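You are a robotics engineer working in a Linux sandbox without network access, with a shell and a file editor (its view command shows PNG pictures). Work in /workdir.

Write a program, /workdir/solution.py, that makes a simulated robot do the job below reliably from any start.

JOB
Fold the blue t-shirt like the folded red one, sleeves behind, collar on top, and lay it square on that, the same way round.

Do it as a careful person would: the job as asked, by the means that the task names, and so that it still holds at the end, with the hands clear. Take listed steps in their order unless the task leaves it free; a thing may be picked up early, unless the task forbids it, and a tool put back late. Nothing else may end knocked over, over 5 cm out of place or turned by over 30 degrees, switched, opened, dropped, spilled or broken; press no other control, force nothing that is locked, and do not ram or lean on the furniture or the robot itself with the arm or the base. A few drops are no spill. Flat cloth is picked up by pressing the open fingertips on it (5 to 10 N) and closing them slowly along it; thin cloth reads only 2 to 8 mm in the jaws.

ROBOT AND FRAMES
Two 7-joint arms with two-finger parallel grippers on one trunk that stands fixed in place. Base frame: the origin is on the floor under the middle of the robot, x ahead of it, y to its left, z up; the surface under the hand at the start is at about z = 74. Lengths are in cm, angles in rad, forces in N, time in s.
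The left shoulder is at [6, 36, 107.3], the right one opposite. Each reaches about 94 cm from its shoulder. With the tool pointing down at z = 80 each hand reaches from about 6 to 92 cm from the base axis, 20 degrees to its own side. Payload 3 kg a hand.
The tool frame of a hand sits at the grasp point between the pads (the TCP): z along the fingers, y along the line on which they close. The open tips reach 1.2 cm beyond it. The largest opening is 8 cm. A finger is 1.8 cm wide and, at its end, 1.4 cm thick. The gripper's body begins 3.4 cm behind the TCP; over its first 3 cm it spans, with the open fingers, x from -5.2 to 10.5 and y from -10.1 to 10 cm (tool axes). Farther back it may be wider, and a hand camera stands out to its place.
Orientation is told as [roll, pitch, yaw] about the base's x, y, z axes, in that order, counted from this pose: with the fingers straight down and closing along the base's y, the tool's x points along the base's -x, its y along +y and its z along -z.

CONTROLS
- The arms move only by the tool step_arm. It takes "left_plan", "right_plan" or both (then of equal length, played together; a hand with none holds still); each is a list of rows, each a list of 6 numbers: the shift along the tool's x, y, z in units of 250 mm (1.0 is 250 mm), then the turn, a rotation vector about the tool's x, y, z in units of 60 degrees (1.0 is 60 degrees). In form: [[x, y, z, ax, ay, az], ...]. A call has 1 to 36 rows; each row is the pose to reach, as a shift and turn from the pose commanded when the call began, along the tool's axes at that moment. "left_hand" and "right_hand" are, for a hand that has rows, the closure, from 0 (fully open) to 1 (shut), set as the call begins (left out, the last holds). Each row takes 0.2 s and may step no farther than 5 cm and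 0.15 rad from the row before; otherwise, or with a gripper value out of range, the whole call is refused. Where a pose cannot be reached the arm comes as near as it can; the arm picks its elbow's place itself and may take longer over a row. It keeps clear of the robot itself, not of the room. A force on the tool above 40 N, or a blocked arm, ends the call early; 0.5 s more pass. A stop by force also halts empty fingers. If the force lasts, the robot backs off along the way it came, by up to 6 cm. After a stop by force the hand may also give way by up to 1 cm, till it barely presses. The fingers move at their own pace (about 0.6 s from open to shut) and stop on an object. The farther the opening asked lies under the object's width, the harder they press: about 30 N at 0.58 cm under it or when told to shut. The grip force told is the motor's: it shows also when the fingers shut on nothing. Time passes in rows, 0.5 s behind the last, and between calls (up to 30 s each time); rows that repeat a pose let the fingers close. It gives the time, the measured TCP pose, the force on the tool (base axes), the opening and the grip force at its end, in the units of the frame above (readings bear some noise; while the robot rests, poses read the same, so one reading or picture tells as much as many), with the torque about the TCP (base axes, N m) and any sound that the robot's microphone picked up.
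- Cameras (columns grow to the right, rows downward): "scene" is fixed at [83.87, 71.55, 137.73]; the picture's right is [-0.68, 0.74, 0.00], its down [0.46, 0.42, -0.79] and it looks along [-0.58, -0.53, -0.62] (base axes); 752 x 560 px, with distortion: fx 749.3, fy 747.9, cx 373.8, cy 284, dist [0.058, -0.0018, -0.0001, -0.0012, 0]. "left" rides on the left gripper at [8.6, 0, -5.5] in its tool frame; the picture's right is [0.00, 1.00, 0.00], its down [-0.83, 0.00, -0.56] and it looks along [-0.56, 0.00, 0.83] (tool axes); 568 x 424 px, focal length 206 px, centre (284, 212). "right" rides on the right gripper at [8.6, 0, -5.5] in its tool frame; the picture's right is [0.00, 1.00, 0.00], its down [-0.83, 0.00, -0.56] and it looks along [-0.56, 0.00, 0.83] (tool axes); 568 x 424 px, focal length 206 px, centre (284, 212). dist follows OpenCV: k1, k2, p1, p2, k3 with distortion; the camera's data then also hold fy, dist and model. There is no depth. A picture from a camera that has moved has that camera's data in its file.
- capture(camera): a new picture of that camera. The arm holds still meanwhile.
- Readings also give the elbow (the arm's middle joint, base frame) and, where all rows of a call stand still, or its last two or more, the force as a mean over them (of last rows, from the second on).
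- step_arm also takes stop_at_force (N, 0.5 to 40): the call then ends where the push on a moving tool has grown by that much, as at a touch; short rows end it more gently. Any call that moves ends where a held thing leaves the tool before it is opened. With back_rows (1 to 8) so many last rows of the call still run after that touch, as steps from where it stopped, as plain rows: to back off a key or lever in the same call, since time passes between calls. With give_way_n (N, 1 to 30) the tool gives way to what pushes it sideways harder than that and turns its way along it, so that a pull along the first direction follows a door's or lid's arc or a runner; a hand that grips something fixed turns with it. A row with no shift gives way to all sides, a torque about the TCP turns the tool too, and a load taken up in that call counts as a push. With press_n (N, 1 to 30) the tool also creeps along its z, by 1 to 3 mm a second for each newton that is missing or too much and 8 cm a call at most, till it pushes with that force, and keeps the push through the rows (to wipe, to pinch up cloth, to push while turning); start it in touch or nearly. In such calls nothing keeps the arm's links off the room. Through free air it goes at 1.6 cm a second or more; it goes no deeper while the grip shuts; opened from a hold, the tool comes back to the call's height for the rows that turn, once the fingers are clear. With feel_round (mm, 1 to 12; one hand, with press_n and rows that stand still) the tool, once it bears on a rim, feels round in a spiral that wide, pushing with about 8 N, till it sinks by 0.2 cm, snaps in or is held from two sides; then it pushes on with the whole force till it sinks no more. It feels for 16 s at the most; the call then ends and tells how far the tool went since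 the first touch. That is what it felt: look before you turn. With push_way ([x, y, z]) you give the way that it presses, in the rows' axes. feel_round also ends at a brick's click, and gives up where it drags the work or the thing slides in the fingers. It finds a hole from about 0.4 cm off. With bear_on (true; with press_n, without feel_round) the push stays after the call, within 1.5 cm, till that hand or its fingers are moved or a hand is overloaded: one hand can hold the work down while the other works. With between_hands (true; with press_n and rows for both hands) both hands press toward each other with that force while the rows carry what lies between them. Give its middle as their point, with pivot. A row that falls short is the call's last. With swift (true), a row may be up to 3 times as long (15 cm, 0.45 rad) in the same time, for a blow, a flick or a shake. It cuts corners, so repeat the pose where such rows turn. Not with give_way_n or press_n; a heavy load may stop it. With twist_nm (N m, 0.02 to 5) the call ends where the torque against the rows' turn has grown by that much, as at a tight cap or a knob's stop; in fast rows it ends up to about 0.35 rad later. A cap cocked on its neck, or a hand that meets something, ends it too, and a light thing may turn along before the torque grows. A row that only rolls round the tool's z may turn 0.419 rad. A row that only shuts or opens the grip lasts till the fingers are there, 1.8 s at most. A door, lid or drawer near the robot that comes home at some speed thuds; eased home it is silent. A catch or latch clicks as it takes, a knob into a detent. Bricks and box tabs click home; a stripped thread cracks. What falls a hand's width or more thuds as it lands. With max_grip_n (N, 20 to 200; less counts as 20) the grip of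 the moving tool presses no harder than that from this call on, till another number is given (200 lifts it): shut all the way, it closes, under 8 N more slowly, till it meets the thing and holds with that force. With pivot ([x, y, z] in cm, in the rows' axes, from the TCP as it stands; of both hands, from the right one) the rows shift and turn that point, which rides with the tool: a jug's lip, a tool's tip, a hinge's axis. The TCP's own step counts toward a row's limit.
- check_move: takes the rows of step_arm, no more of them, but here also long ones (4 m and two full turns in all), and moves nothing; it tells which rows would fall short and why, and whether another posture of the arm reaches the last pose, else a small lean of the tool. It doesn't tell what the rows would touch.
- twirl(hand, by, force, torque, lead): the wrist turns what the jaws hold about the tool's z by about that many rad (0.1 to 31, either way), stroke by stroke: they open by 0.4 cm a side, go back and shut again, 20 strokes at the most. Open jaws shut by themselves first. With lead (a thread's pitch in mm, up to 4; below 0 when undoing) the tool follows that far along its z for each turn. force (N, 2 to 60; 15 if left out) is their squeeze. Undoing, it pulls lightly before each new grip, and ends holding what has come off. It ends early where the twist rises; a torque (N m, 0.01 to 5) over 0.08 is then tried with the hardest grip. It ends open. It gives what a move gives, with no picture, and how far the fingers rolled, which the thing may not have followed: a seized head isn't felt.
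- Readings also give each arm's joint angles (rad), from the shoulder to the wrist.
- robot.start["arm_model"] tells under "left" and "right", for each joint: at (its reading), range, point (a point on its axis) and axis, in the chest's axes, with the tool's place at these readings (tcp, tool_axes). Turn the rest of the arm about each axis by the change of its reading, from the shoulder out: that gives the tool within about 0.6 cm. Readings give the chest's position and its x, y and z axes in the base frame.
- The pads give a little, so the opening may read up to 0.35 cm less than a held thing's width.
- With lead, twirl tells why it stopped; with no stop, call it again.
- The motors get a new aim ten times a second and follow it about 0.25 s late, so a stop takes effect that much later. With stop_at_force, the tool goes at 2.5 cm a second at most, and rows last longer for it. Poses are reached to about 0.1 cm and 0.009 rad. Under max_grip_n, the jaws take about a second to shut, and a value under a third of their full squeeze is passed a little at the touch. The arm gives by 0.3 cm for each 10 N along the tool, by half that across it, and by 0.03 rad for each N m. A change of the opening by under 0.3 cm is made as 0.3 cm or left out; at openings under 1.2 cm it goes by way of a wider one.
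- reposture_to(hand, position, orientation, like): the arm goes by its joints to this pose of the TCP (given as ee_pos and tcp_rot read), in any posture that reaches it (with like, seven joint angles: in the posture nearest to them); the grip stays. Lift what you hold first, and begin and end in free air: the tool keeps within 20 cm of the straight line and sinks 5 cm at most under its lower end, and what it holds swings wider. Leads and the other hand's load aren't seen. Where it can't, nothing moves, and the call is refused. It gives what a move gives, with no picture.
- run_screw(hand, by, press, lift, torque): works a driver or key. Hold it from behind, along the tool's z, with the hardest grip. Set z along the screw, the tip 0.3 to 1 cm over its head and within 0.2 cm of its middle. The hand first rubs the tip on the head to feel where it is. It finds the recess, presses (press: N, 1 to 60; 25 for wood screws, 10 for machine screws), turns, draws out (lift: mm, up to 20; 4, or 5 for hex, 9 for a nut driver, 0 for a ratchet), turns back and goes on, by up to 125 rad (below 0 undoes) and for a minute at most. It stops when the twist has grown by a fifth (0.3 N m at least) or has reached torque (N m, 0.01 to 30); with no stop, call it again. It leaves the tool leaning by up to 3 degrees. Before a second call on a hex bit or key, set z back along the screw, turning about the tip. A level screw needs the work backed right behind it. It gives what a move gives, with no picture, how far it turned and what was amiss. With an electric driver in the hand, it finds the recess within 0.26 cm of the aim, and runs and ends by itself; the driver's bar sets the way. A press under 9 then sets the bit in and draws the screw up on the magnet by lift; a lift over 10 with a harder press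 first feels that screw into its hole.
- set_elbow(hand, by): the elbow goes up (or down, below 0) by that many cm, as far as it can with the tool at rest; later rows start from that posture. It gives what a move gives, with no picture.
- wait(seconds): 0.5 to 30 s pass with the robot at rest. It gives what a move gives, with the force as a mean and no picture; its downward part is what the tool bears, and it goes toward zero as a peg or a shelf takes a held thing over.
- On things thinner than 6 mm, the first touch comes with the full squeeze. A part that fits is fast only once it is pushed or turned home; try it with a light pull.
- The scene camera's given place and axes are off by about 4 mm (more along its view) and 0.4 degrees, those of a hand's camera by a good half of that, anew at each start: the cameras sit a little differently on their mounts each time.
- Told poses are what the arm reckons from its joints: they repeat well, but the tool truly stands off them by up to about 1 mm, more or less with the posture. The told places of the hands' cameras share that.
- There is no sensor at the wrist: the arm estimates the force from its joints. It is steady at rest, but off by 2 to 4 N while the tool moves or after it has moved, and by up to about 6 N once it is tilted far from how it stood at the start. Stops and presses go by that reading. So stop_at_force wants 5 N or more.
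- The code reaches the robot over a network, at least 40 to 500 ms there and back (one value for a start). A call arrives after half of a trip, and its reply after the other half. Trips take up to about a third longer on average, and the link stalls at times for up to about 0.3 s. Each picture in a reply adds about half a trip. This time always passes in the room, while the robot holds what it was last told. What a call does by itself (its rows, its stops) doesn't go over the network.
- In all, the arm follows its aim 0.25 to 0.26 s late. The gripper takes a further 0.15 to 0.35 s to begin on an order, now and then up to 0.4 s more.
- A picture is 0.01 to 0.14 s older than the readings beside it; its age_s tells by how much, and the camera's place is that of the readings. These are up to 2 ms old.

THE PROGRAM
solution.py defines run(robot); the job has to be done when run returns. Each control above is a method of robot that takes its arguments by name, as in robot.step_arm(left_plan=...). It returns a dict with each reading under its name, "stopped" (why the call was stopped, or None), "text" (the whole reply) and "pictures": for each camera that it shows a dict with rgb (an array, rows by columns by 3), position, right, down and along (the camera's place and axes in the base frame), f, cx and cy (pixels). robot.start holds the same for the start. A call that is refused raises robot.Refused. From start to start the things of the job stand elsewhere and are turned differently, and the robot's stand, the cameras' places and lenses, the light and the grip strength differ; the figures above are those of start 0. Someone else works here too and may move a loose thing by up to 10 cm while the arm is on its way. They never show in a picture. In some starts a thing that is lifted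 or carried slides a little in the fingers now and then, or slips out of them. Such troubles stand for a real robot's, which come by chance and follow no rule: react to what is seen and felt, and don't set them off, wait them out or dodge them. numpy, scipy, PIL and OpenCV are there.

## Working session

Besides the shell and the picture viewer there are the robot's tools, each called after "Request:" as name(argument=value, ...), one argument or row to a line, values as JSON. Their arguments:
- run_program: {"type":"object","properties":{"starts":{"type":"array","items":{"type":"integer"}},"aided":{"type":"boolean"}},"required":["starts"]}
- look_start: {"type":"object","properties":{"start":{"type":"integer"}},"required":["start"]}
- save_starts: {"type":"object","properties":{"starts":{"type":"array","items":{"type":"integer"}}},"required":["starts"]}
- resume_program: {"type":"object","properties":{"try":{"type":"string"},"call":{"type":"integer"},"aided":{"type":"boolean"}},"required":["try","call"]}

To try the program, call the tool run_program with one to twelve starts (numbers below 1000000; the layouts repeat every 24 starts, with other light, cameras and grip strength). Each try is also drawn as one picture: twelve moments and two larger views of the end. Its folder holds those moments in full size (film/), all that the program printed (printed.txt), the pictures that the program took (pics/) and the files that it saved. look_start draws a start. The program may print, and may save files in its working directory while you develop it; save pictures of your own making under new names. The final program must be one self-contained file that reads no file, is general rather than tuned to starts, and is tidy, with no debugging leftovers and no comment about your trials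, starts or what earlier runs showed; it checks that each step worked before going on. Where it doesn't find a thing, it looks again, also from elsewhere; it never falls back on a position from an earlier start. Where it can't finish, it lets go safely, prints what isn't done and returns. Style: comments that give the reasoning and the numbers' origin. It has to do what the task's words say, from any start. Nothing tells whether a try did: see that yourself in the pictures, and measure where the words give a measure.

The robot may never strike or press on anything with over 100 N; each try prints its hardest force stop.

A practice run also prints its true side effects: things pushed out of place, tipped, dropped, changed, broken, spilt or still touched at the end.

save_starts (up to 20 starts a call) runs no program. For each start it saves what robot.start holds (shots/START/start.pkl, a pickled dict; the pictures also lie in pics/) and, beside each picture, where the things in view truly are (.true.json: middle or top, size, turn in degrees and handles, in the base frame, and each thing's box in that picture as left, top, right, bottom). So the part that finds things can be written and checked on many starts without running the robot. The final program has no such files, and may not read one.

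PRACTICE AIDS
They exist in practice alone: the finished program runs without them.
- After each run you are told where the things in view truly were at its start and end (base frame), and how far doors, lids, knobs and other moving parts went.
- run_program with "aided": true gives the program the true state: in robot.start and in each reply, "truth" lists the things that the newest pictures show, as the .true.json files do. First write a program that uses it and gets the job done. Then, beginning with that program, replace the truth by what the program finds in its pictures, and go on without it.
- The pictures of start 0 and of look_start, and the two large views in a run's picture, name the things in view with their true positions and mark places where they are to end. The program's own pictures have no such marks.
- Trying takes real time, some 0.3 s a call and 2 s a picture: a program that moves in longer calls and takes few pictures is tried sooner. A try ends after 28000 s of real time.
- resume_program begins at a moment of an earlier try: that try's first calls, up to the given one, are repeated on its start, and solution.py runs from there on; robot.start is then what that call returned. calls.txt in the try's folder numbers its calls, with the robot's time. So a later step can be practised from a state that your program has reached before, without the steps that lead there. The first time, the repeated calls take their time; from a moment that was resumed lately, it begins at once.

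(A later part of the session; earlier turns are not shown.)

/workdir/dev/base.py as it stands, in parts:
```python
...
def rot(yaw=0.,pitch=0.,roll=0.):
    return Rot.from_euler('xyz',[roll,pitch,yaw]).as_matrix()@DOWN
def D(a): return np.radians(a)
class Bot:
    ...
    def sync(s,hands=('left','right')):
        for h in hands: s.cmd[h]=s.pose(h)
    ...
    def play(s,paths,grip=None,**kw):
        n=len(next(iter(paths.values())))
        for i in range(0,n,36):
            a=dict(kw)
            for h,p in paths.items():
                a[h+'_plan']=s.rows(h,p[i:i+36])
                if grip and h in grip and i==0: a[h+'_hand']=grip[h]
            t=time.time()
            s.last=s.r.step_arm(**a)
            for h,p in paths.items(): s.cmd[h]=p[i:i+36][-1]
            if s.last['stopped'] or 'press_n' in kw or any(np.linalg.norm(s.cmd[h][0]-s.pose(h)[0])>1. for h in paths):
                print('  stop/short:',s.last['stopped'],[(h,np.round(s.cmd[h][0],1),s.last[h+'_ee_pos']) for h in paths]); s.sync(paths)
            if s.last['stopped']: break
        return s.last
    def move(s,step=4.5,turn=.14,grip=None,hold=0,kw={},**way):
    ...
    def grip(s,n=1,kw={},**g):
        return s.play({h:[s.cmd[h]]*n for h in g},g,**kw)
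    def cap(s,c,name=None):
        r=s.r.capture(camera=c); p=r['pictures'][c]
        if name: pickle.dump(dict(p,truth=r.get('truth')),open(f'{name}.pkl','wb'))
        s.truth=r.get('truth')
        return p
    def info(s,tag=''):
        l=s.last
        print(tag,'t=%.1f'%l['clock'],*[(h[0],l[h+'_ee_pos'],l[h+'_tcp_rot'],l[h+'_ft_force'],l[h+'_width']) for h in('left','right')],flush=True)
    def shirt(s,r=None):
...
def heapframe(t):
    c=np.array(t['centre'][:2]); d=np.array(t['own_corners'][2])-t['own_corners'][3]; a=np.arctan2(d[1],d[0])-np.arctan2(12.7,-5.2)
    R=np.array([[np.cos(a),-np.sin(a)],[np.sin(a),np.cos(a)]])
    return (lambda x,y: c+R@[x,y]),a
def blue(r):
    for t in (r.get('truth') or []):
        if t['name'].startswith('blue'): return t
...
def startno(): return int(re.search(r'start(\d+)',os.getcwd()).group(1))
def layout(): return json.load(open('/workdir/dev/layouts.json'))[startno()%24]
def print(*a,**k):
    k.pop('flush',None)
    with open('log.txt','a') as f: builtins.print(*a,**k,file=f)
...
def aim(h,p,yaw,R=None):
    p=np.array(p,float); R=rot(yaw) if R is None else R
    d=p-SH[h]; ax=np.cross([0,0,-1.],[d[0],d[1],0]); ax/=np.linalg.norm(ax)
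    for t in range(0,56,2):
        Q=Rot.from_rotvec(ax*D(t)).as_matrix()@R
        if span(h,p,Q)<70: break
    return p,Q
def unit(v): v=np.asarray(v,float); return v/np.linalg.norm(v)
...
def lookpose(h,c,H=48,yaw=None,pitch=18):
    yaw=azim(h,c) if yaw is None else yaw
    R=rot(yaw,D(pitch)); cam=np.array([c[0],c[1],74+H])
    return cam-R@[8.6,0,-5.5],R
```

View /tmp/a.png

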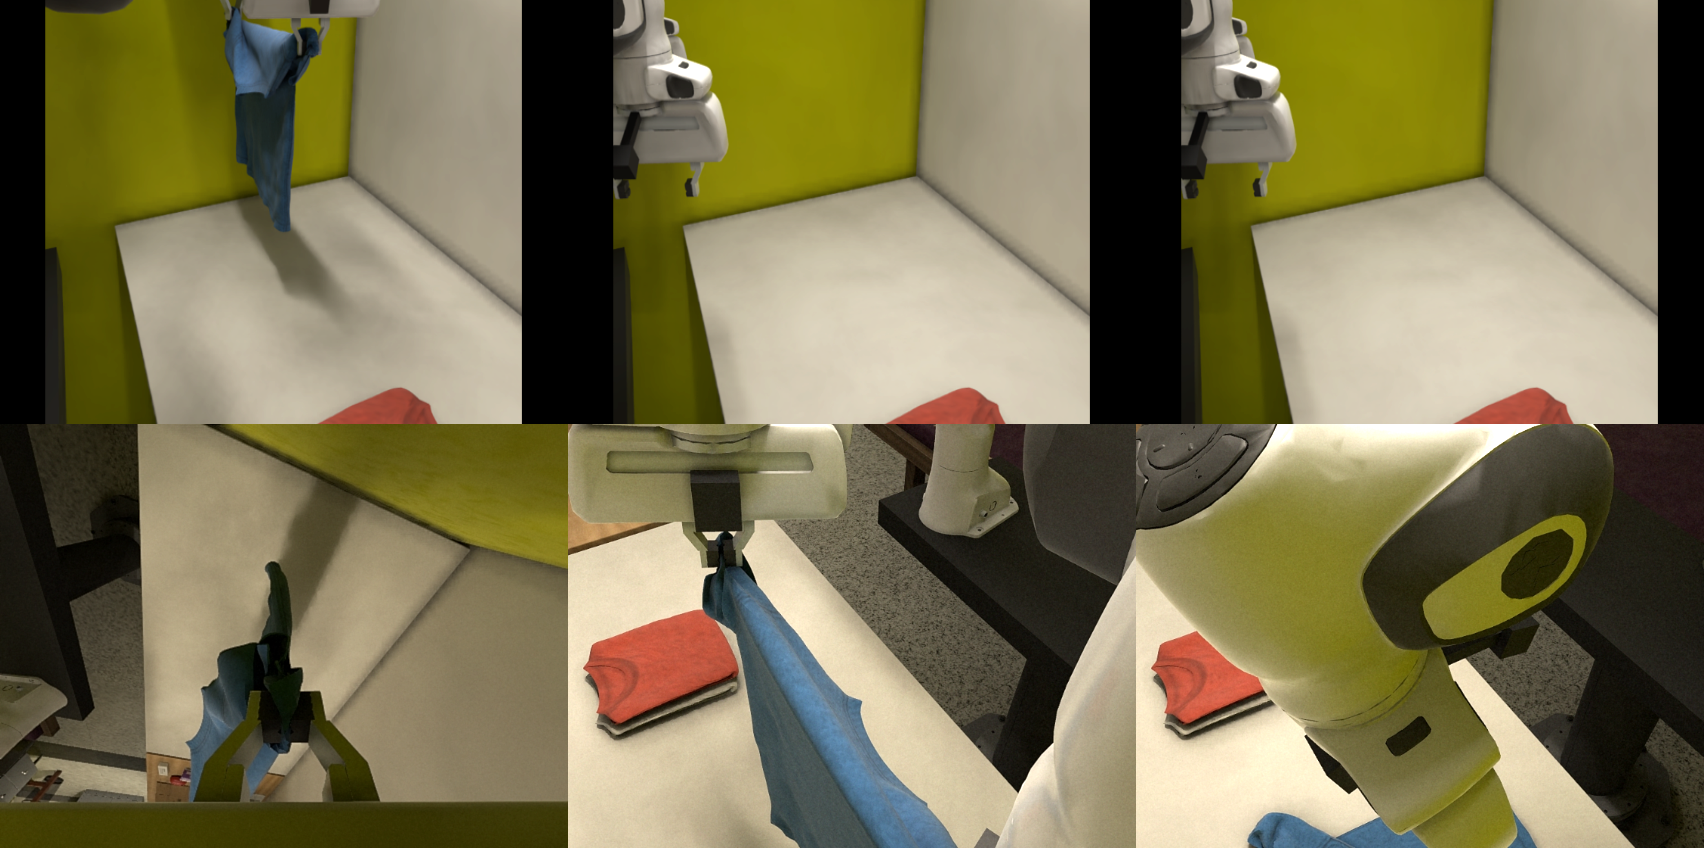

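```bash
cd /workdir; python3 - <<'E'
s=open('dev/base.py').read()
s=s.replace("""print(tag,'t=%.1f'%l['clock'],*[(h[0],l[h+'_ee_pos'],l[h+'_tcp_rot'],l[h+'_ft_force'],l[h+'_width']) for h in('left','right')],flush=True)""",
"""print(tag,'t=%.1f'%l['clock'],*['%s p%s f%s w%.2f e%s'%(h[0].upper(),np.round(l[h+'_ee_pos'],1).tolist(),l[h+'_ft_force'],l[h+'_width'],np.round(l[h+'_elbow']).astype(int).tolist()) for h in('left','right')])""")
s=s.replace("print('  stop/short:',s.last['stopped'],[(h,np.round(s.cmd[h][0],1),s.last[h+'_ee_pos']) for h in paths]); s.sync(paths)",
"""if 'press_n' not in kw and 'as was asked' not in str(s.last['stopped']): print('  stop/short:',s.last['stopped'],[(h,np.round(s.cmd[h][0],1),s.last[h+'_ee_pos']) for h in paths])
                s.sync(paths)""")
s=s.replace("range(0,56,2)","range(0,74,2)")
s+='''
def pinch(b,w=.45,via=9,press=6,**t):
    b.move(**{h:[((*p,74+via),R),((*p,76.4),R)] for h,(p,R) in t.items()},grip={h:w for h in t})
    b.play({h:[b.cmd[h]]*3 for h in t},press_n=press); b.info('down')
    b.grip(n=1,**{h:1. for h in t}); b.info('closed')
def two(b,pts,**kw):
    # pts: list of (pl,pr,yawl,yawr)
    return b.move(left=[aim('left',k[0],k[2]) for k in pts],right=[aim('right',k[1],k[3]) for k in pts],**kw)
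'''
open('dev/base.py','w').write(s)
E
cat > solution.py <<'E'
import sys,os
sys.path.insert(0,'/workdir/dev')
from base import *
def run(robot):
    b=Bot(robot); t0=time.time(); L=layout(); e=L['edge']; wall=L['wall']; v=startno()%4
    H,a=heapframe(blue(robot.start))
    p=H(0,-10); R=rot(a)
    b.move(left=((*p,90),R),right=((45,-35,115),rot()),grip=dict(left=.45))
    b.move(left=((*p,77.5),R))
    b.move(left=((*p,74),R),kw=dict(stop_at_force=6)); b.grip(n=1,left=1.); b.info('closed')
    yl=wall-13; x=e+16; Rl=rot(D(-60))
    b.move(left=[((*p,88),R),aim('left',(x,yl-46,123),D(-30))],hold=2); b.info('up')
    b.move(left=[aim('left',(x,yl-40,113),D(-40)),((x,yl-22,94),Rl),((x,yl-6,82),Rl),((x,yl,79),Rl)],right=[lookpose('right',(x-4,yl-58),42)]*3+[lookpose('right',(x-4,yl-38),42)],step=4)
    b.cap('right','a1'); t=blue(b.__dict__)
    q=np.array(t['own_corners'][2][:2]); q=q+2*unit(np.array([x,yl])-q)
    Rr=rot(D(70))
    pinch(b,right=(q,Rr))
    d=np.linalg.norm(q-[x,yl])+1; print('d',d)
    yl-=4; yr=yl-d; A,B=D(-80),D(80)
    b.move(left=[((x,yl+2,90),Rl),aim('left',(e+12,yl,116),A)],right=[((*q,88),Rr),aim('right',(e+12,yr,116),B)]); b.info('both up')
    b.move(right=aim('right',(e+12,yr-14,116),B),kw=dict(stop_at_force=5)); b.info('stretched')
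    yr=b.cmd['right'][0][1]+1.5; print('span',yl-yr)
    def lay(pts,**k): two(b,[((X,yl,Z),(X,yr,Z),A,B) for X,Z in pts],**k)
    lay([(e+38,112),(e+24,92),(e+10,80),(e+5,78)],step=14,turn=.4,kw=dict(swift=True)); b.info('laid')
    up=lambda h,dz=10:(b.cmd[h][0]+[0,0,dz],b.cmd[h][1])
    c=(e+22,(yl+yr)/2)
    if v==0:
        b.grip(left=.3)
        b.move(left=[up('left'),lookpose('left',(e+22,c[1]+6),46,D(-20))],grip=dict(left=0))
    else:
        b.grip(left=.3,right=.3)
        b.move(left=[up('left'),lookpose('left',c,46,0)],right=[up('right'),((45,-25,105),rot(D(30)))],grip=dict(left=0,right=0))
    b.cap('left','a2'); t=blue(b.__dict__); print(t)
    C=np.array(t['own_corners'])[:,:2]; mid=np.array(t['centre'][:2])
    h1=C[1]+2*unit(mid-C[1]); h0=C[0]+2*unit(mid-C[0]); sB=C[2]+2.5*unit(mid-C[2]); sB[0]=max(sB[0],e+2.5)
    pe=L['pile'][1]+15; y0=max(pe+8,-6)
    if v==0:
        pinch(b,left=(h1,rot(D(-20))))
    elif v==1:
        b.move(left=((*h1,92),rot(D(-20))),right=((*sB-[0,5],92),rot(D(40))))
        pinch(b,left=(h1,rot(D(-20))),right=(sB,rot(D(40))))
    elif v==2:
        b.move(left=((sB[0],sB[1]+20,100),rot(D(-20))))
        b.move(left=((*sB,92),rot(D(-20))),right=((*h1-[0,5],92),rot(D(20))))
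        pinch(b,left=(sB,rot(D(-20))),right=(h1,rot(D(20))))
    else:
        b.move(left=((*h0,92),rot(D(-80))),right=((*h1,92),rot(D(80))))
        pinch(b,left=(h0,rot(D(-80))),right=(h1,rot(D(80))))
    pl,pr=b.cmd['left'][0],b.cmd['right'][0]; d=np.linalg.norm(pl-pr)-2; print('d',d)
    a0=np.arctan2(*(pl-pr)[1::-1]); m0=(pl+pr)/2; m1=np.array([e+16,y0+d/2+2,124])
    yaws=[np.radians(np.degrees(b.last[h+'_tcp_rot'][2])) for h in('left','right')]
    pts=[]
    for f in (.0,.25,.5,.75,1):
        m=m0+(m1-m0)*f; m[2]=86+38*min(1,f*1.5); an=a0+(np.pi/2-a0)*f; u=np.array([np.cos(an),np.sin(an),0])*d/2
        pts.append((m+u,m-u,yaws[0]+(A-yaws[0])*f,yaws[1]+(B-yaws[1])*f))
    two(b,pts); b.info('up2')
    yl=m1[1]+d/2; yr=m1[1]-d/2
    b.move(left=aim('left',(e+16,yl+10,124),A),kw=dict(stop_at_force=5)); b.info('stretched')
    yl=b.cmd['left'][0][1]-1.5; print('span',yl-yr)
    b.cap('scene'); print(b.truth)
    lay([(min(e+48,86),121),(e+38,106),(e+24,92),(e+10,81),(e+4,78)],step=14,turn=.4,kw=dict(swift=True)); b.info('laid')
    b.grip(left=.3,right=.3)
    b.move(left=[up('left'),lookpose('left',(e+22,(yl+yr)/2),50,0)],right=[up('right'),((45,-35,110),rot(D(30)))],grip=dict(left=0,right=0))
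    b.cap('left','a3');print(b.truth[0]); b.cap('scene');b.info()
    print(time.time()-t0)
E
```

```text
(no output)
```

Request:
run_program(
  starts=[1,3,6,9,10,13,14,16,17,19,20,4],
  aided=true,
)

```text
start 1: the program ran to its end; ended at 63 s after 28 calls; force stops 3, the hardest at 47 N; side effects: pressed on wall right with the arm or base; picture: runs/007_start1/film.png
truly, at the start (base frame, cm): blue t-shirt middle [60.5, 14.6, 76.8], its own corners (two of the hem, then the upper outer ends) [[57.2, 10.6, 74.2], [57.8, 16.8, 74.2], [53.6, 17.8, 75.0], [63.6, 8.4, 74.1]], the middle of its top edge [65.8, 17.9, 75.5], 20% lying open; folded red t-shirt middle [63.4, -27.6, 77.1], turned -103.0 degrees; folded cream t-shirt middle [64.3, -27.7, 75.0], turned -105.0 degrees
truly, at the end (base frame, cm): blue t-shirt middle [49.0, 21.9, 77.7], its own corners (two of the hem, then the upper outer ends) [[44.6, 24.9, 74.2], [48.1, 18.6, 74.1], [53.7, 10.6, 74.2], [46.2, 24.7, 79.3]], the middle of its top edge [44.3, 23.7, 75.3], 17% lying open; folded red t-shirt middle [63.4, -27.6, 77.1], turned -103.0 degrees; folded cream t-shirt middle [64.3, -27.7, 75.0], turned -105.0 degrees

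start 3: the program ran to its end; ended at 70 s after 28 calls; force stops 0; side effects: none; picture: runs/007_start3/film.png
truly, at the start (base frame, cm): blue t-shirt middle [63.0, 0.7, 76.8], its own corners (two of the hem, then the upper outer ends) [[60.0, -3.5, 74.2], [60.0, 2.7, 74.2], [55.8, 3.4, 75.0], [66.5, -5.2, 74.1]], the middle of its top edge [67.9, 4.5, 75.5], 21% lying open; folded red t-shirt middle [58.6, -35.4, 77.1], turned -109.0 degrees; folded cream t-shirt middle [59.5, -35.1, 75.0], turned -112.0 degrees
truly, at the end (base frame, cm): blue t-shirt middle [61.9, 12.4, 74.4], its own corners (two of the hem, then the upper outer ends) [[44.7, 26.9, 76.3], [41.8, -1.9, 76.2], [72.0, -11.4, 74.1], [72.8, 35.5, 74.5]], the middle of its top edge [81.1, 12.0, 74.2], 90% lying open; folded red t-shirt middle [58.6, -35.4, 77.1], turned -109.0 degrees; folded cream t-shirt middle [59.5, -35.1, 75.0], turned -112.0 degrees

start 6: the program ran to its end; ended at 72 s after 29 calls; force stops 1, the hardest at 40 N; side effects: none; picture: runs/007_start6/film.png
truly, at the start (base frame, cm): blue t-shirt middle [60.2, 5.6, 76.8], its own corners (two of the hem, then the upper outer ends) [[56.9, 1.7, 74.2], [57.5, 7.8, 74.2], [53.3, 8.9, 75.0], [63.2, -0.6, 74.1]], the middle of its top edge [65.5, 8.9, 75.5], 20% lying open; folded red t-shirt middle [59.9, -25.6, 77.1], turned -91.0 degrees; folded cream t-shirt middle [60.9, -25.4, 75.0], turned -94.0 degrees
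truly, at the end (base frame, cm): blue t-shirt middle [53.7, 36.4, 75.9], its own corners (two of the hem, then the upper outer ends) [[60.4, 41.2, 75.9], [55.8, 44.1, 74.1], [58.9, 30.8, 74.2], [37.0, 38.7, 74.1]], the middle of its top edge [54.1, 34.2, 74.5], 33% lying open; folded red t-shirt middle [59.9, -25.6, 77.1], turned -91.0 degrees; folded cream t-shirt middle [60.9, -25.4, 75.0], turned -94.0 degrees

start 9: the program ran to its end; ended at 64 s after 28 calls; force stops 0; side effects: none; picture: runs/007_start9/film.png
truly, at the start (base frame, cm): blue t-shirt middle [65.0, 3.7, 76.8], its own corners (two of the hem, then the upper outer ends) [[60.1, 2.1, 74.2], [63.8, 7.0, 74.2], [60.8, 10.1, 75.0], [64.3, -3.2, 74.1]], the middle of its top edge [71.2, 3.7, 75.5], 20% lying open; folded red t-shirt middle [68.3, -34.3, 77.1], turned -64.0 degrees; folded cream t-shirt middle [69.0, -33.8, 75.0], turned -66.0 degrees
truly, at the end (base frame, cm): blue t-shirt middle [58.2, 11.0, 74.4], its own corners (two of the hem, then the upper outer ends) [[68.5, 35.3, 75.3], [44.3, 26.4, 77.2], [43.0, -5.2, 76.1], [84.1, 5.9, 74.7]], the middle of its top edge [61.8, -7.4, 74.2], 93% lying open; folded red t-shirt middle [68.3, -34.3, 77.1], turned -64.0 degrees; folded cream t-shirt middle [69.0, -33.8, 75.0], turned -66.0 degrees

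start 10: the program ran to its end; ended at 69 s after 29 calls; force stops 0; side effects: none; picture: runs/007_start10/film.png
truly, at the start (base frame, cm): blue t-shirt middle [66.2, 1.9, 76.8], its own corners (two of the hem, then the upper outer ends) [[61.7, -0.5, 74.2], [64.5, 5.0, 74.2], [61.0, 7.5, 75.0], [66.7, -5.0, 74.1]], the middle of its top edge [72.4, 3.0, 75.5], 20% lying open; folded red t-shirt middle [53.5, -25.6, 77.1], turned -63.0 degrees; folded cream t-shirt middle [54.2, -25.1, 75.0], turned -65.0 degrees
truly, at the end (base frame, cm): blue t-shirt middle [61.2, -3.3, 75.7], its own corners (two of the hem, then the upper outer ends) [[64.9, 3.5, 74.2], [37.1, -0.2, 75.4], [58.8, -5.6, 74.6], [74.4, 4.8, 74.4]], the middle of its top edge [68.2, -12.8, 75.9], 41% lying open; folded red t-shirt middle [53.5, -25.6, 77.1], turned -63.0 degrees; folded cream t-shirt middle [54.2, -25.1, 75.0], turned -65.0 degrees

start 13: the program ran to its end; ended at 65 s after 28 calls; force stops 0; side effects: none; picture: runs/007_start13/film.png
truly, at the start (base frame, cm): blue t-shirt middle [68.0, 6.3, 76.8], its own corners (two of the hem, then the upper outer ends) [[64.7, 2.4, 74.2], [65.3, 8.5, 74.2], [61.1, 9.5, 75.0], [71.0, 0.1, 74.1]], the middle of its top edge [73.3, 9.6, 75.5], 20% lying open; folded red t-shirt middle [57.7, -33.5, 77.1], turned -59.0 degrees; folded cream t-shirt middle [58.3, -33.0, 75.0], turned -62.0 degrees
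truly, at the end (base frame, cm): blue t-shirt middle [51.6, 6.1, 74.8], its own corners (two of the hem, then the upper outer ends) [[63.6, 26.6, 74.4], [38.5, 25.2, 74.6], [40.3, -6.0, 79.1], [74.7, 2.4, 74.4]], the middle of its top edge [52.9, -11.1, 75.3], 79% lying open; folded red t-shirt middle [57.7, -33.5, 77.1], turned -59.0 degrees; folded cream t-shirt middle [58.3, -33.0, 75.0], turned -62.0 degrees

start 14: the program ran to its end; ended at 63 s after 29 calls; force stops 0; side effects: none; picture: runs/007_start14/film.png
truly, at the start (base frame, cm): blue t-shirt middle [63.8, 2.0, 76.8], its own corners (two of the hem, then the upper outer ends) [[59.2, -0.3, 74.2], [62.2, 5.1, 74.2], [58.7, 7.7, 75.0], [64.1, -4.9, 74.1]], the middle of its top edge [70.0, 3.0, 75.5], 20% lying open; folded red t-shirt middle [74.1, -27.8, 77.1], turned -82.0 degrees; folded cream t-shirt middle [75.3, -26.8, 75.0], turned -85.0 degrees
truly, at the end (base frame, cm): blue t-shirt middle [53.3, 19.9, 74.8], its own corners (two of the hem, then the upper outer ends) [[70.8, 37.4, 74.2], [75.0, 8.5, 75.2], [53.4, 0.7, 77.0], [47.5, 37.8, 74.4]], the middle of its top edge [48.1, 16.1, 74.2], 72% lying open; folded red t-shirt middle [74.1, -27.8, 77.1], turned -82.0 degrees

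start 16: the program ran to its end; ended at 57 s after 27 calls; force stops 0; side effects: none; picture: runs/007_start16/film.png
truly, at the start (base frame, cm): blue t-shirt middle [56.6, 3.8, 76.8], its own corners (two of the hem, then the upper outer ends) [[52.4, 0.8, 74.2], [54.5, 6.6, 74.2], [50.7, 8.6, 75.0], [58.0, -3.0, 74.1]], the middle of its top edge [62.6, 5.7, 75.5], 20% lying open; folded red t-shirt middle [61.4, -25.4, 77.1], turned -91.0 degrees; folded cream t-shirt middle [62.4, -25.2, 75.0], turned -93.0 degrees
truly, at the end (base frame, cm): blue t-shirt middle [49.2, 10.1, 74.9], its own corners (two of the hem, then the upper outer ends) [[65.0, 29.2, 75.3], [39.4, 25.8, 76.1], [46.0, -1.8, 77.1], [69.2, -0.9, 75.8]], the middle of its top edge [48.1, 3.6, 76.3], 67% lying open; folded red t-shirt middle [61.4, -25.4, 77.1], turned -91.0 degrees; folded cream t-shirt middle [62.4, -25.2, 75.0], turned -93.0 degrees

start 17: the program ran to its end; ended at 71 s after 28 calls; force stops 0; side effects: none; picture: runs/007_start17/film.png
truly, at the start (base frame, cm): blue t-shirt middle [56.9, -2.7, 76.8], its own corners (two of the hem, then the upper outer ends) [[53.5, -6.6, 74.2], [54.2, -0.5, 74.2], [50.0, 0.6, 75.0], [59.9, -9.0, 74.1]], the middle of its top edge [62.2, 0.5, 75.5], 20% lying open; folded red t-shirt middle [57.1, -27.9, 77.1], turned -90.0 degrees; folded cream t-shirt middle [58.1, -27.6, 75.0], turned -93.0 degrees
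truly, at the end (base frame, cm): blue t-shirt middle [47.9, 9.0, 74.9], its own corners (two of the hem, then the upper outer ends) [[60.4, 29.3, 75.4], [34.5, 20.2, 75.0], [35.8, -5.2, 77.1], [68.7, 4.5, 74.1]], the middle of its top edge [53.4, -5.1, 74.2], 71% lying open; folded red t-shirt middle [57.1, -27.9, 77.1], turned -90.0 degrees; folded cream t-shirt middle [58.1, -27.6, 75.0], turned -93.0 degrees

start 19: the program ran to its end; ended at 73 s after 28 calls; force stops 0; side effects: none; picture: runs/007_start19/film.png
truly, at the start (base frame, cm): blue t-shirt middle [60.0, -2.8, 76.8], its own corners (two of the hem, then the upper outer ends) [[56.2, -6.3, 74.2], [57.5, -0.3, 74.2], [53.5, 1.3, 75.0], [62.3, -9.3, 74.1]], the middle of its top edge [65.6, -0.1, 75.5], 20% lying open; folded red t-shirt middle [49.9, -36.1, 77.1], turned -79.0 degrees; folded cream t-shirt middle [51.0, -34.9, 75.0], turned -82.0 degrees
truly, at the end (base frame, cm): blue t-shirt middle [53.9, 37.2, 75.8], its own corners (two of the hem, then the upper outer ends) [[61.1, 40.7, 77.7], [66.0, 43.8, 74.2], [59.8, 28.9, 74.8], [36.1, 39.4, 74.1]], the middle of its top edge [53.1, 35.7, 74.4], 29% lying open

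start 20: the program ran to its end; ended at 56 s after 27 calls; force stops 0; side effects: none; picture: runs/007_start20/film.png
truly, at the start (base frame, cm): blue t-shirt middle [67.3, 4.5, 76.8], its own corners (two of the hem, then the upper outer ends) [[62.7, 2.3, 74.2], [65.7, 7.7, 74.2], [62.3, 10.3, 75.0], [67.5, -2.4, 74.1]], the middle of its top edge [73.5, 5.4, 75.6], 20% lying open; folded red t-shirt middle [74.9, -25.9, 77.1], turned -94.0 degrees; folded cream t-shirt middle [75.9, -25.9, 75.0], turned -96.0 degrees
truly, at the end (base frame, cm): blue t-shirt middle [54.8, 9.3, 74.9], its own corners (two of the hem, then the upper outer ends) [[69.4, 27.4, 75.5], [43.6, 30.4, 76.7], [52.1, -0.7, 77.1], [74.6, -2.5, 75.3]], the middle of its top edge [55.9, 2.3, 76.1], 67% lying open

start 4: the program ran to its end; ended at 71 s after 27 calls; force stops 0; side effects: none; picture: runs/007_start4/film.png
truly, at the start (base frame, cm): blue t-shirt middle [68.9, -3.3, 76.8], its own corners (two of the hem, then the upper outer ends) [[64.5, -6.0, 74.2], [67.0, -0.4, 74.2], [63.4, 2.0, 75.0], [69.8, -10.1, 74.1]], the middle of its top edge [75.0, -1.9, 75.5], 21% lying open; folded red t-shirt middle [60.8, -30.1, 77.1], turned -68.0 degrees; folded cream t-shirt middle [61.6, -29.3, 75.0], turned -71.0 degrees
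truly, at the end (base frame, cm): blue t-shirt middle [57.9, 11.1, 74.6], its own corners (two of the hem, then the upper outer ends) [[69.0, 34.7, 74.2], [39.6, 29.2, 75.3], [42.8, -5.8, 76.4], [82.0, 6.1, 74.1]], the middle of its top edge [59.7, -5.0, 74.3], 86% lying open; folded red t-shirt middle [60.8, -30.1, 77.1], turned -68.0 degrees; folded cream t-shirt middle [61.6, -29.3, 75.0], turned -71.0 degrees
```

```bash
cd /workdir; python3 dev/sheet.py 007 a2,a3 "cols=6,S=4.5"; tail -qn1 runs/007*/log.txt | cut -c1-5| tr '\n' ' '; grep -v '^[{[]' runs/007_start16/log.txt | cut -c1-200; grep -H 'span\|^d \|stop' runs/007*/log.txt | cut -c10-200
```

```text
394.0 491.7 473.6 340.1 502.1 518.1 411.0 520.1 497.3 506.4 351.2 473.3 closed t=7.4 L p[58.4, -6.1, 75.9] f[0.9, 2.3, 2.6] w0.46 e[31, 22, 122] R p[45.0, -35.0, 115.0] f[-0.3, -0.4, -0.5] w8.02 e[-3, -37, 139]
up t=10.8 L p[51.0, 0.3, 122.9] f[-0.1, 1.6, -0.8] w0.46 e[14, 30, 138] R p[45.0, -35.0, 115.0] f[0.4, -0.9, 1.2] w8.02 e[-3, -37, 139]
down t=20.5 L p[50.8, 46.1, 78.7] f[0.9, 1.0, -0.4] w0.46 e[24, 40, 134] R p[59.8, 18.2, 76.4] f[-1.1, -1.3, 5.4] w4.41 e[31, -16, 113]
closed t=21.9 L p[50.8, 46.1, 78.6] f[0.9, 0.6, -0.6] w0.46 e[24, 40, 134] R p[59.8, 18.2, 76.4] f[0.7, 0.7, 4.1] w0.42 e[31, -16, 113]
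d 30.18236681203016
both up t=24.7 L p[46.8, 42.2, 115.7] f[0.3, 2.0, -0.4] w0.46 e[0, 34, 139] R p[46.8, 11.6, 115.8] f[-0.2, -0.2, -0.9] w0.42 e[18, -26, 136]
stretched t=27.1 L p[46.8, 42.1, 115.6] f[0.3, -0.3, -1.2] w0.46 e[-1, 35, 139] R p[46.8, 8.5, 115.7] f[-1.0, 3.3, 0.7] w0.42 e[16, -28, 138]
span 32.04
laid t=30.3 L p[39.7, 41.8, 77.7] f[0.6, 0.0, -1.7] w0.46 e[21, 39, 136] R p[40.2, 9.8, 78.0] f[0.9, 1.0, 0.6] w0.42 e[25, -21, 129]
down t=38.6 L p[68.0, 14.4, 75.5] f[-1.0, 1.4, 1.6] w4.41 e[34, 32, 123] R p[40.2, 9.8, 78.0] f[-1.2, 0.3, -0.5] w0.42 e[25, -21, 129]
closed t=41.0 L p[67.9, 14.4, 75.5] f[-0.6, 1.9, 2.3] w0.30 e[34, 32, 123] R p[40.2, 9.8, 78.0] f[-1.1, 0.2, -0.2] w0.42 e[25, -21, 129]
d 26.435240459683122
up2 t=44.9 L p[50.9, 26.0, 123.9] f[1.3, -0.3, -0.9] w0.30 e[4, 33, 140] R p[51.2, -0.4, 124.0] f[-2.2, 3.9, 2.4] w0.42 e[14, -30, 138]
stretched t=46.9 L p[51.0, 28.3, 123.9] f[0.0, -2.7, -1.8] w0.30 e[3, 33, 140] R p[51.1, -0.1, 124.1] f[-2.0, 5.2, -1.1] w0.42 e[14, -30, 138]
span 27.2
laid t=50.4 L p[38.9, 27.1, 78.0] f[1.5, -0.4, -1.5] w0.30 e[21, 35, 136] R p[39.2, -0.3, 78.1] f[0.7, 3.4, 0.0] w0.42 e[23, -24, 133]
 t=56.3 L p[63.5, 13.4, 116.0] f[0.5, 1.0, -0.6] w7.98 e[27, 33, 132] R p[45.3, -34.8, 110.0] f[-0.1, 0.7, 0.6] w7.98 e[-2, -35, 139]
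502.10801911354065
start1/log.txt:  stop/short: stopped in row 10 (left hand): the force on the tool passed its limit at 40 N (the readings are from after the stop); the commanded pose is now the measured one [
start1/log.txt:  stop/short: None [('right', array([52.5,  9.8, 76.4]), [49.41, -0.32, 98.45])]
start1/log.txt:d 42.731910545961746
start1/log.txt:  stop/short: stopped in row 4 (left hand): the arm was blocked (forearm on something outside); the commanded pose is now the measured one [('left', array([ 42.,  47., 116.]), 
start1/log.txt:span 55.231910545961746
start1/log.txt:  stop/short: stopped in row 2 (left hand): the arm was blocked (forearm on something outside); the commanded pose is now the measured one [('left', array([35., 47., 78.]), [49
start1/log.txt:  stop/short: stopped in row 1 (left hand): the arm was blocked (forearm on something outside); the commanded pose is now the measured one [('left', array([ 49.4,  24.6, 108.3]
start1/log.txt:  stop/short: stopped in row 9 (left hand): the force on the tool passed its limit at 47 N (the readings are from after the stop) (hand on the other arm); the commanded pose is
start1/log.txt:  stop/short: stopped in row 3 (left hand): the force on the tool passed its limit at 46 N (the readings are from after the stop) (hand on the other arm); the commanded pose is
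start1/log.txt:d 15.418659535107746
start1/log.txt:span 23.918659535107746
start10/log.txt:d 30.346451154795815
start10/log.txt:span 32.24
start10/log.txt:d 24.258566221330508
start10/log.txt:  stop/short: stopped in row 5 (left hand): the arm was blocked (arm near the other arm); the commanded pose is now the measured one [('left', array([ 51. ,  23.7, 124. ]), [4
start10/log.txt:  stop/short: stopped in row 6 (left hand): the held thing left the tool; the commanded pose is now the measured one [('left', array([ 51. ,  33.7, 124. ]), [46.69, 22.23, 105
start10/log.txt:span 21.330000000000002
start13/log.txt:d 33.10835674728409
start13/log.txt:span 35.1
start13/log.txt:d 25.109454070489875
start13/log.txt:span 26.29
start14/log.txt:d 28.87607738643077
start14/log.txt:span 31.36
start14/log.txt:  stop/short: stopped in row 9 (left hand): the arm was blocked (arm near the other arm); the commanded pose is now the measured one [('left', array([53.4,  3.2, 92. ]), [53.3
start14/log.txt:  stop/short: stopped in row 3 (left hand): the arm was blocked (arm near the other arm); the commanded pose is now the measured one [('left', array([53.4,  3.2, 76.4]), [53.3
start14/log.txt:d 14.46624122257414
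start14/log.txt:span 22.96624122257414
start16/log.txt:d 30.18236681203016
start16/log.txt:span 32.04
start16/log.txt:d 26.435240459683122
start16/log.txt:span 27.2
start17/log.txt:d 31.04886893480018
start17/log.txt:span 32.92
start17/log.txt:d 21.17917384205054
start17/log.txt:span 24.99
start19/log.txt:  stop/short: None [('left', array([46., 41., 79.]), [45.81, 40.93, 78.72]), ('right', array([ 46.4,   7.8, 108.1]), [46.7, 4.01, 108.21])]
start19/log.txt:  stop/short: None [('right', array([53.7, 11.4, 76.4]), [47.35, 4.46, 106.34])]
start19/log.txt:d 31.54980798714487
start19/log.txt:  stop/short: None [('left', array([ 42.,  37., 116.]), [45.82, 40.57, 81.0]), ('right', array([ 42. ,   5.5, 116. ]), [48.26, 5.27, 103.33])]
start19/log.txt:span 44.049807987144874
start19/log.txt:  stop/short: None [('left', array([59.3, 39.8, 92. ]), [58.82, 27.43, 102.07]), ('right', array([64.2, 42.8, 92. ]), [54.36, 8.07, 98.7])]
start19/log.txt:  stop/short: None [('left', array([59.3, 39.8, 76.4]), [58.82, 28.78, 99.98]), ('right', array([64.2, 42.8, 76.4]), [54.47, 8.18, 98.62])]
start19/log.txt:d 19.015817852274985
start19/log.txt:  stop/short: None [('left', array([ 46.,  15., 124.]), [58.71, 28.44, 94.94]), ('right', array([ 46.,  -4., 124.]), [54.6, 8.29, 96.23])]
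start19/log.txt:  stop/short: stopped in row 8 (left hand): the arm was blocked (forearm on something outside); the commanded pose is now the measured one [('left', array([ 46.,  25., 124.]),
start19/log.txt:span 27.42
start19/log.txt:  stop/short: None [('left', array([34. , 23.4, 78. ]), [77.98, 23.37, 121.01]), ('right', array([34., -4., 78.]), [75.15, -2.87, 118.01])]
start19/log.txt:  stop/short: None [('left', array([ 58.5,   9.7, 116.1]), [77.93, 23.44, 124.32]), ('right', array([ 45., -35., 110.]), [75.25, -2.97, 118.3])]
start20/log.txt:d 30.11221625021271
start20/log.txt:span 32.2
start20/log.txt:d 26.175484024236393
start20/log.txt:span 27.349999999999998
start3/log.txt:d 32.74685170501094
start3/log.txt:span 36.13
start3/log.txt:d 24.790194101573807
start3/log.txt:span 29.67
start4/log.txt:  stop/short: None [('left', array([ 69.9, -13.3,  77.5]), [69.72, -13.15, 80.62])]
start4/log.txt:  stop/short: None [('left', array([ 69.9, -13.3,  74. ]), [69.57, -13.06, 78.5])]
start4/log.txt:d 39.642096402621746
start4/log.txt:span 43.67
start4/log.txt:d 26.52826317881971
start4/log.txt:span 31.34
start6/log.txt:  stop/short: None [('left', array([46., 41., 79.]), [45.91, 0.4, 113.85]), ('right', array([ 46.4,   7.8, 108.1]), [47.68, -14.06, 108.14])]
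start6/log.txt:  stop/short: None [('right', array([52.9,  0.6, 76.4]), [49.4, -9.29, 100.03])]
start6/log.txt:d 42.00697617828996
start6/log.txt:span 54.50697617828996
start6/log.txt:  stop/short: stopped in row 10 (left hand): the force on the tool passed its limit at 40 N (the readings are from after the stop); the commanded pose is now the measured one [
start6/log.txt:  stop/short: None [('left', array([57.2, 32.6, 92. ]), [57.3, 37.42, 96.09]), ('right', array([55.3, 37.2, 92. ]), [51.27, 13.29, 97.01])]
start6/log.txt:  stop/short: stopped in row 3 (left hand): the arm was blocked (arm near the other arm); the commanded pose is now the measured one [('left', array([57.2, 32.6, 76.4]), [57.35
start6/log.txt:d 20.20203143858687
start6/log.txt:  stop/short: stopped in row 2 (left hand): the arm was blocked (forearm on something outside); the commanded pose is now the measured one [('left', array([ 46. ,  29.6, 124. ]
start6/log.txt:span 24.17
start9/log.txt:d 35.35629244023654
start9/log.txt:span 36.22
start9/log.txt:d 27.533001879253653
start9/log.txt:span 29.36
```

View /tmp/a.png

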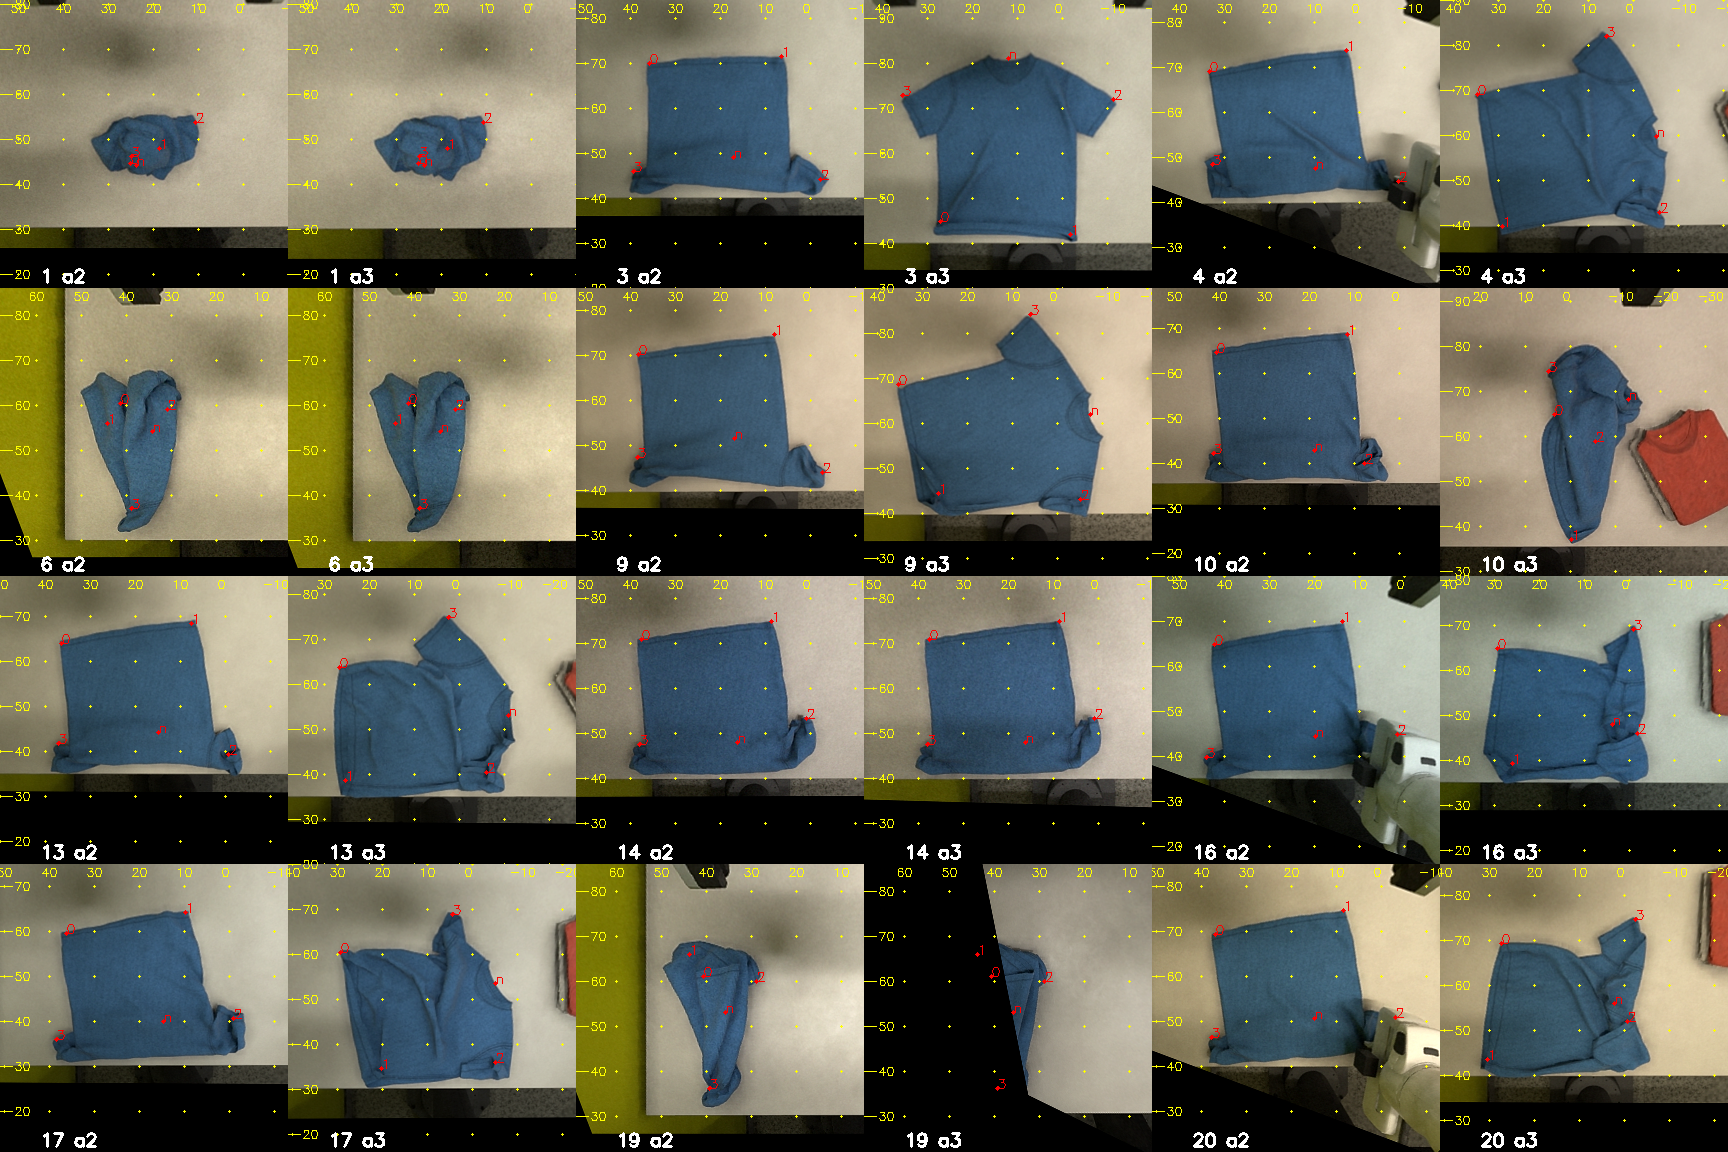

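```bash
cd /workdir; python3 dev/sheet.py 007 a3 "cols=2,S=16,half=27,only=[3,9],z=74.4"; grep -v '^[{[]' runs/007_start3/log.txt | cut -c1-200;  grep -v '^[{[]' runs/007_start1/log.txt | cut -c1-330 | head -9
```

```text
closed t=7.7 L p[67.8, -8.1, 76.1] f[0.8, 1.2, 2.2] w0.46 e[33, 19, 114] R p[45.0, -35.0, 115.0] f[-0.6, -0.6, -0.2] w7.99 e[-3, -37, 139]
up t=11.2 L p[55.9, -5.0, 122.8] f[0.1, 0.6, 0.3] w0.43 e[21, 26, 135] R p[45.0, -35.0, 115.0] f[-0.2, -0.9, -0.4] w7.99 e[-3, -37, 139]
down t=21.7 L p[55.9, 41.0, 78.9] f[0.7, 0.9, 1.0] w0.43 e[26, 39, 133] R p[65.5, 10.7, 76.1] f[-1.3, -0.8, 4.9] w4.40 e[34, -21, 113]
closed t=23.2 L p[55.9, 41.0, 78.9] f[0.6, 0.8, 1.0] w0.43 e[26, 39, 133] R p[65.4, 10.8, 76.1] f[-2.0, 0.4, 4.3] w0.38 e[34, -21, 113]
d 32.74685170501094
both up t=26.2 L p[51.9, 37.0, 115.8] f[-0.4, 0.1, -0.7] w0.43 e[4, 35, 140] R p[51.8, 4.2, 115.7] f[0.9, -0.6, -1.5] w0.38 e[18, -30, 137]
stretched t=29.3 L p[51.9, 36.8, 115.8] f[-1.1, -3.9, -1.6] w0.43 e[4, 35, 140] R p[51.8, -0.6, 115.7] f[0.9, 2.7, -0.8] w0.38 e[15, -31, 138]
span 36.13
laid t=32.2 L p[44.8, 37.0, 77.8] f[0.8, -2.1, -0.8] w0.43 e[23, 37, 135] R p[45.1, 0.8, 78.1] f[1.3, 0.7, -0.2] w0.38 e[28, -27, 130]
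down t=44.4 L p[68.3, 34.3, 75.5] f[-0.2, 1.4, 2.8] w4.37 e[33, 40, 125] R p[69.9, 7.6, 75.7] f[0.2, 0.4, -0.3] w4.37 e[35, -22, 110]
closed t=50.1 L p[68.3, 34.3, 75.5] f[-0.5, 0.2, 2.0] w0.38 e[33, 40, 125] R p[69.9, 7.5, 75.8] f[0.0, 0.5, 0.0] w0.32 e[35, -22, 110]
d 24.790194101573807
up2 t=54.2 L p[56.0, 20.8, 123.9] f[0.2, 0.0, -0.7] w0.38 e[10, 33, 140] R p[56.0, -4.0, 124.0] f[-0.4, 0.9, -1.7] w0.32 e[17, -32, 138]
stretched t=57.9 L p[56.0, 27.2, 123.9] f[0.5, -3.7, -0.1] w0.38 e[9, 34, 140] R p[55.9, -3.7, 124.0] f[-0.1, 3.5, -1.4] w0.32 e[18, -31, 138]
span 29.67
laid t=62.2 L p[44.2, 25.8, 78.0] f[0.0, -2.0, 0.8] w0.38 e[23, 35, 135] R p[44.0, -3.8, 78.0] f[0.9, 1.8, 0.1] w0.32 e[27, -29, 131]
 t=68.8 L p[68.4, 10.8, 116.0] f[1.1, 1.5, -1.6] w7.99 e[33, 27, 123] R p[45.1, -34.9, 109.9] f[-0.4, 1.1, -0.4] w7.99 e[-2, -29, 138]
497.3430423736572
closed t=6.4 L p[64.7, 5.5, 76.1] f[-1.0, 1.9, 1.1] w0.44 e[32, 25, 123] R p[45.0, -35.0, 115.0] f[-0.8, -0.5, -1.5] w8.00 e[-3, -38, 139]
up t=9.8 L p[45.9, 5.2, 122.9] f[1.1, 0.2, -1.6] w0.42 e[7, 33, 140] R p[45.0, -35.0, 115.0] f[0.9, 0.4, -1.3] w8.00 e[-3, -38, 139]
  stop/short: stopped in row 10 (left hand): the force on the tool passed its limit at 40 N (the readings are from after the stop); the commanded pose is now the measured one [('left', array([46., 51., 79.]), [45.85, 11.03, 113.62]), ('right', array([ 45.8,  18.2, 108.1]), [47.16, -4.25, 108.15])]
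  stop/short: None [('right', array([52.5,  9.8, 76.4]), [49.41, -0.32, 98.45])]
down t=19.1 L p[45.8, 10.8, 113.7] f[1.0, 1.1, -1.1] w0.42 e[16, 48, 136] R p[49.4, -0.4, 97.9] f[-0.1, 0.0, -0.8] w4.40 e[32, -41, 126]
closed t=20.2 L p[45.8, 10.8, 113.7] f[0.9, 1.1, -1.2] w0.42 e[16, 48, 136] R p[49.4, -0.4, 97.9] f[-0.1, -0.1, -0.9] w0.00 e[32, -41, 126]
d 42.731910545961746
  stop/short: stopped in row 4 (left hand): the arm was blocked (forearm on something outside); the commanded pose is now the measured one [('left', array([ 42.,  47., 116.]), [45.57, 20.72, 107.41]), ('right', array([ 42. ,   4.3, 116. ]), [50.14, 2.43, 95.37])]
both up t=22.4 L p[45.6, 20.7, 107.4] f[0.4, 0.6, -1.4] w0.42 e[12, 54, 134] R p[50.1, 2.4, 95.4] f[-0.4, -1.6, -0.7] w0.00 e[34, -39, 124]
```

View /tmp/a.png

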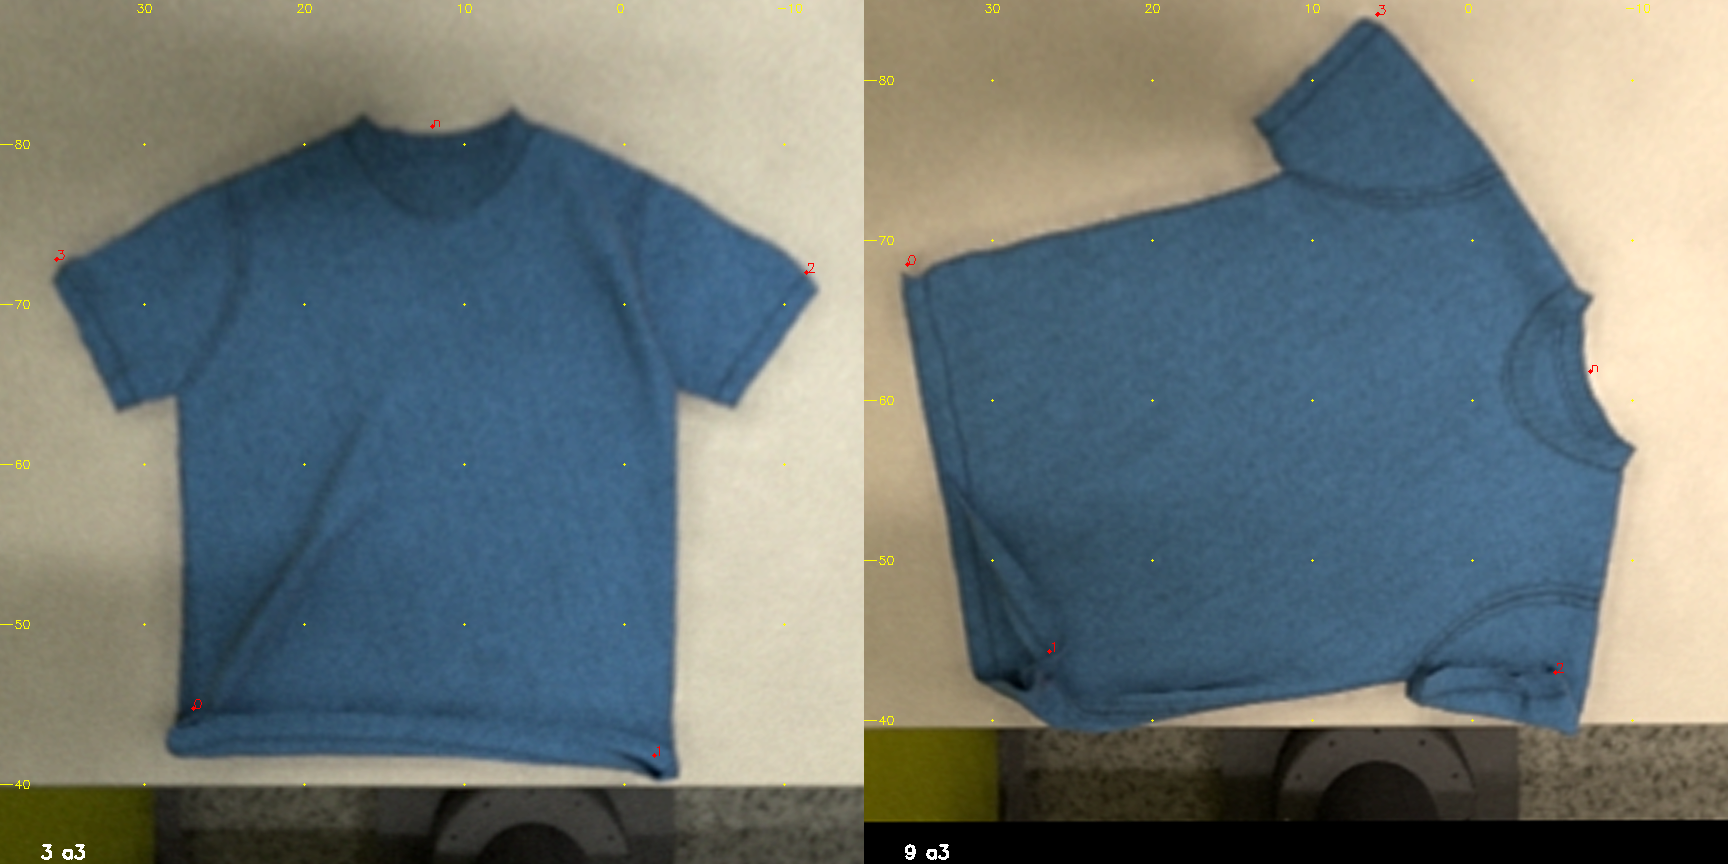

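```bash
cd /workdir; python3 dev/sheet.py 007 a1 "cols=4,S=8,half=22,only=[3,4,9,10,13,14,16,17],z=75"
```

```text
(no output)
```

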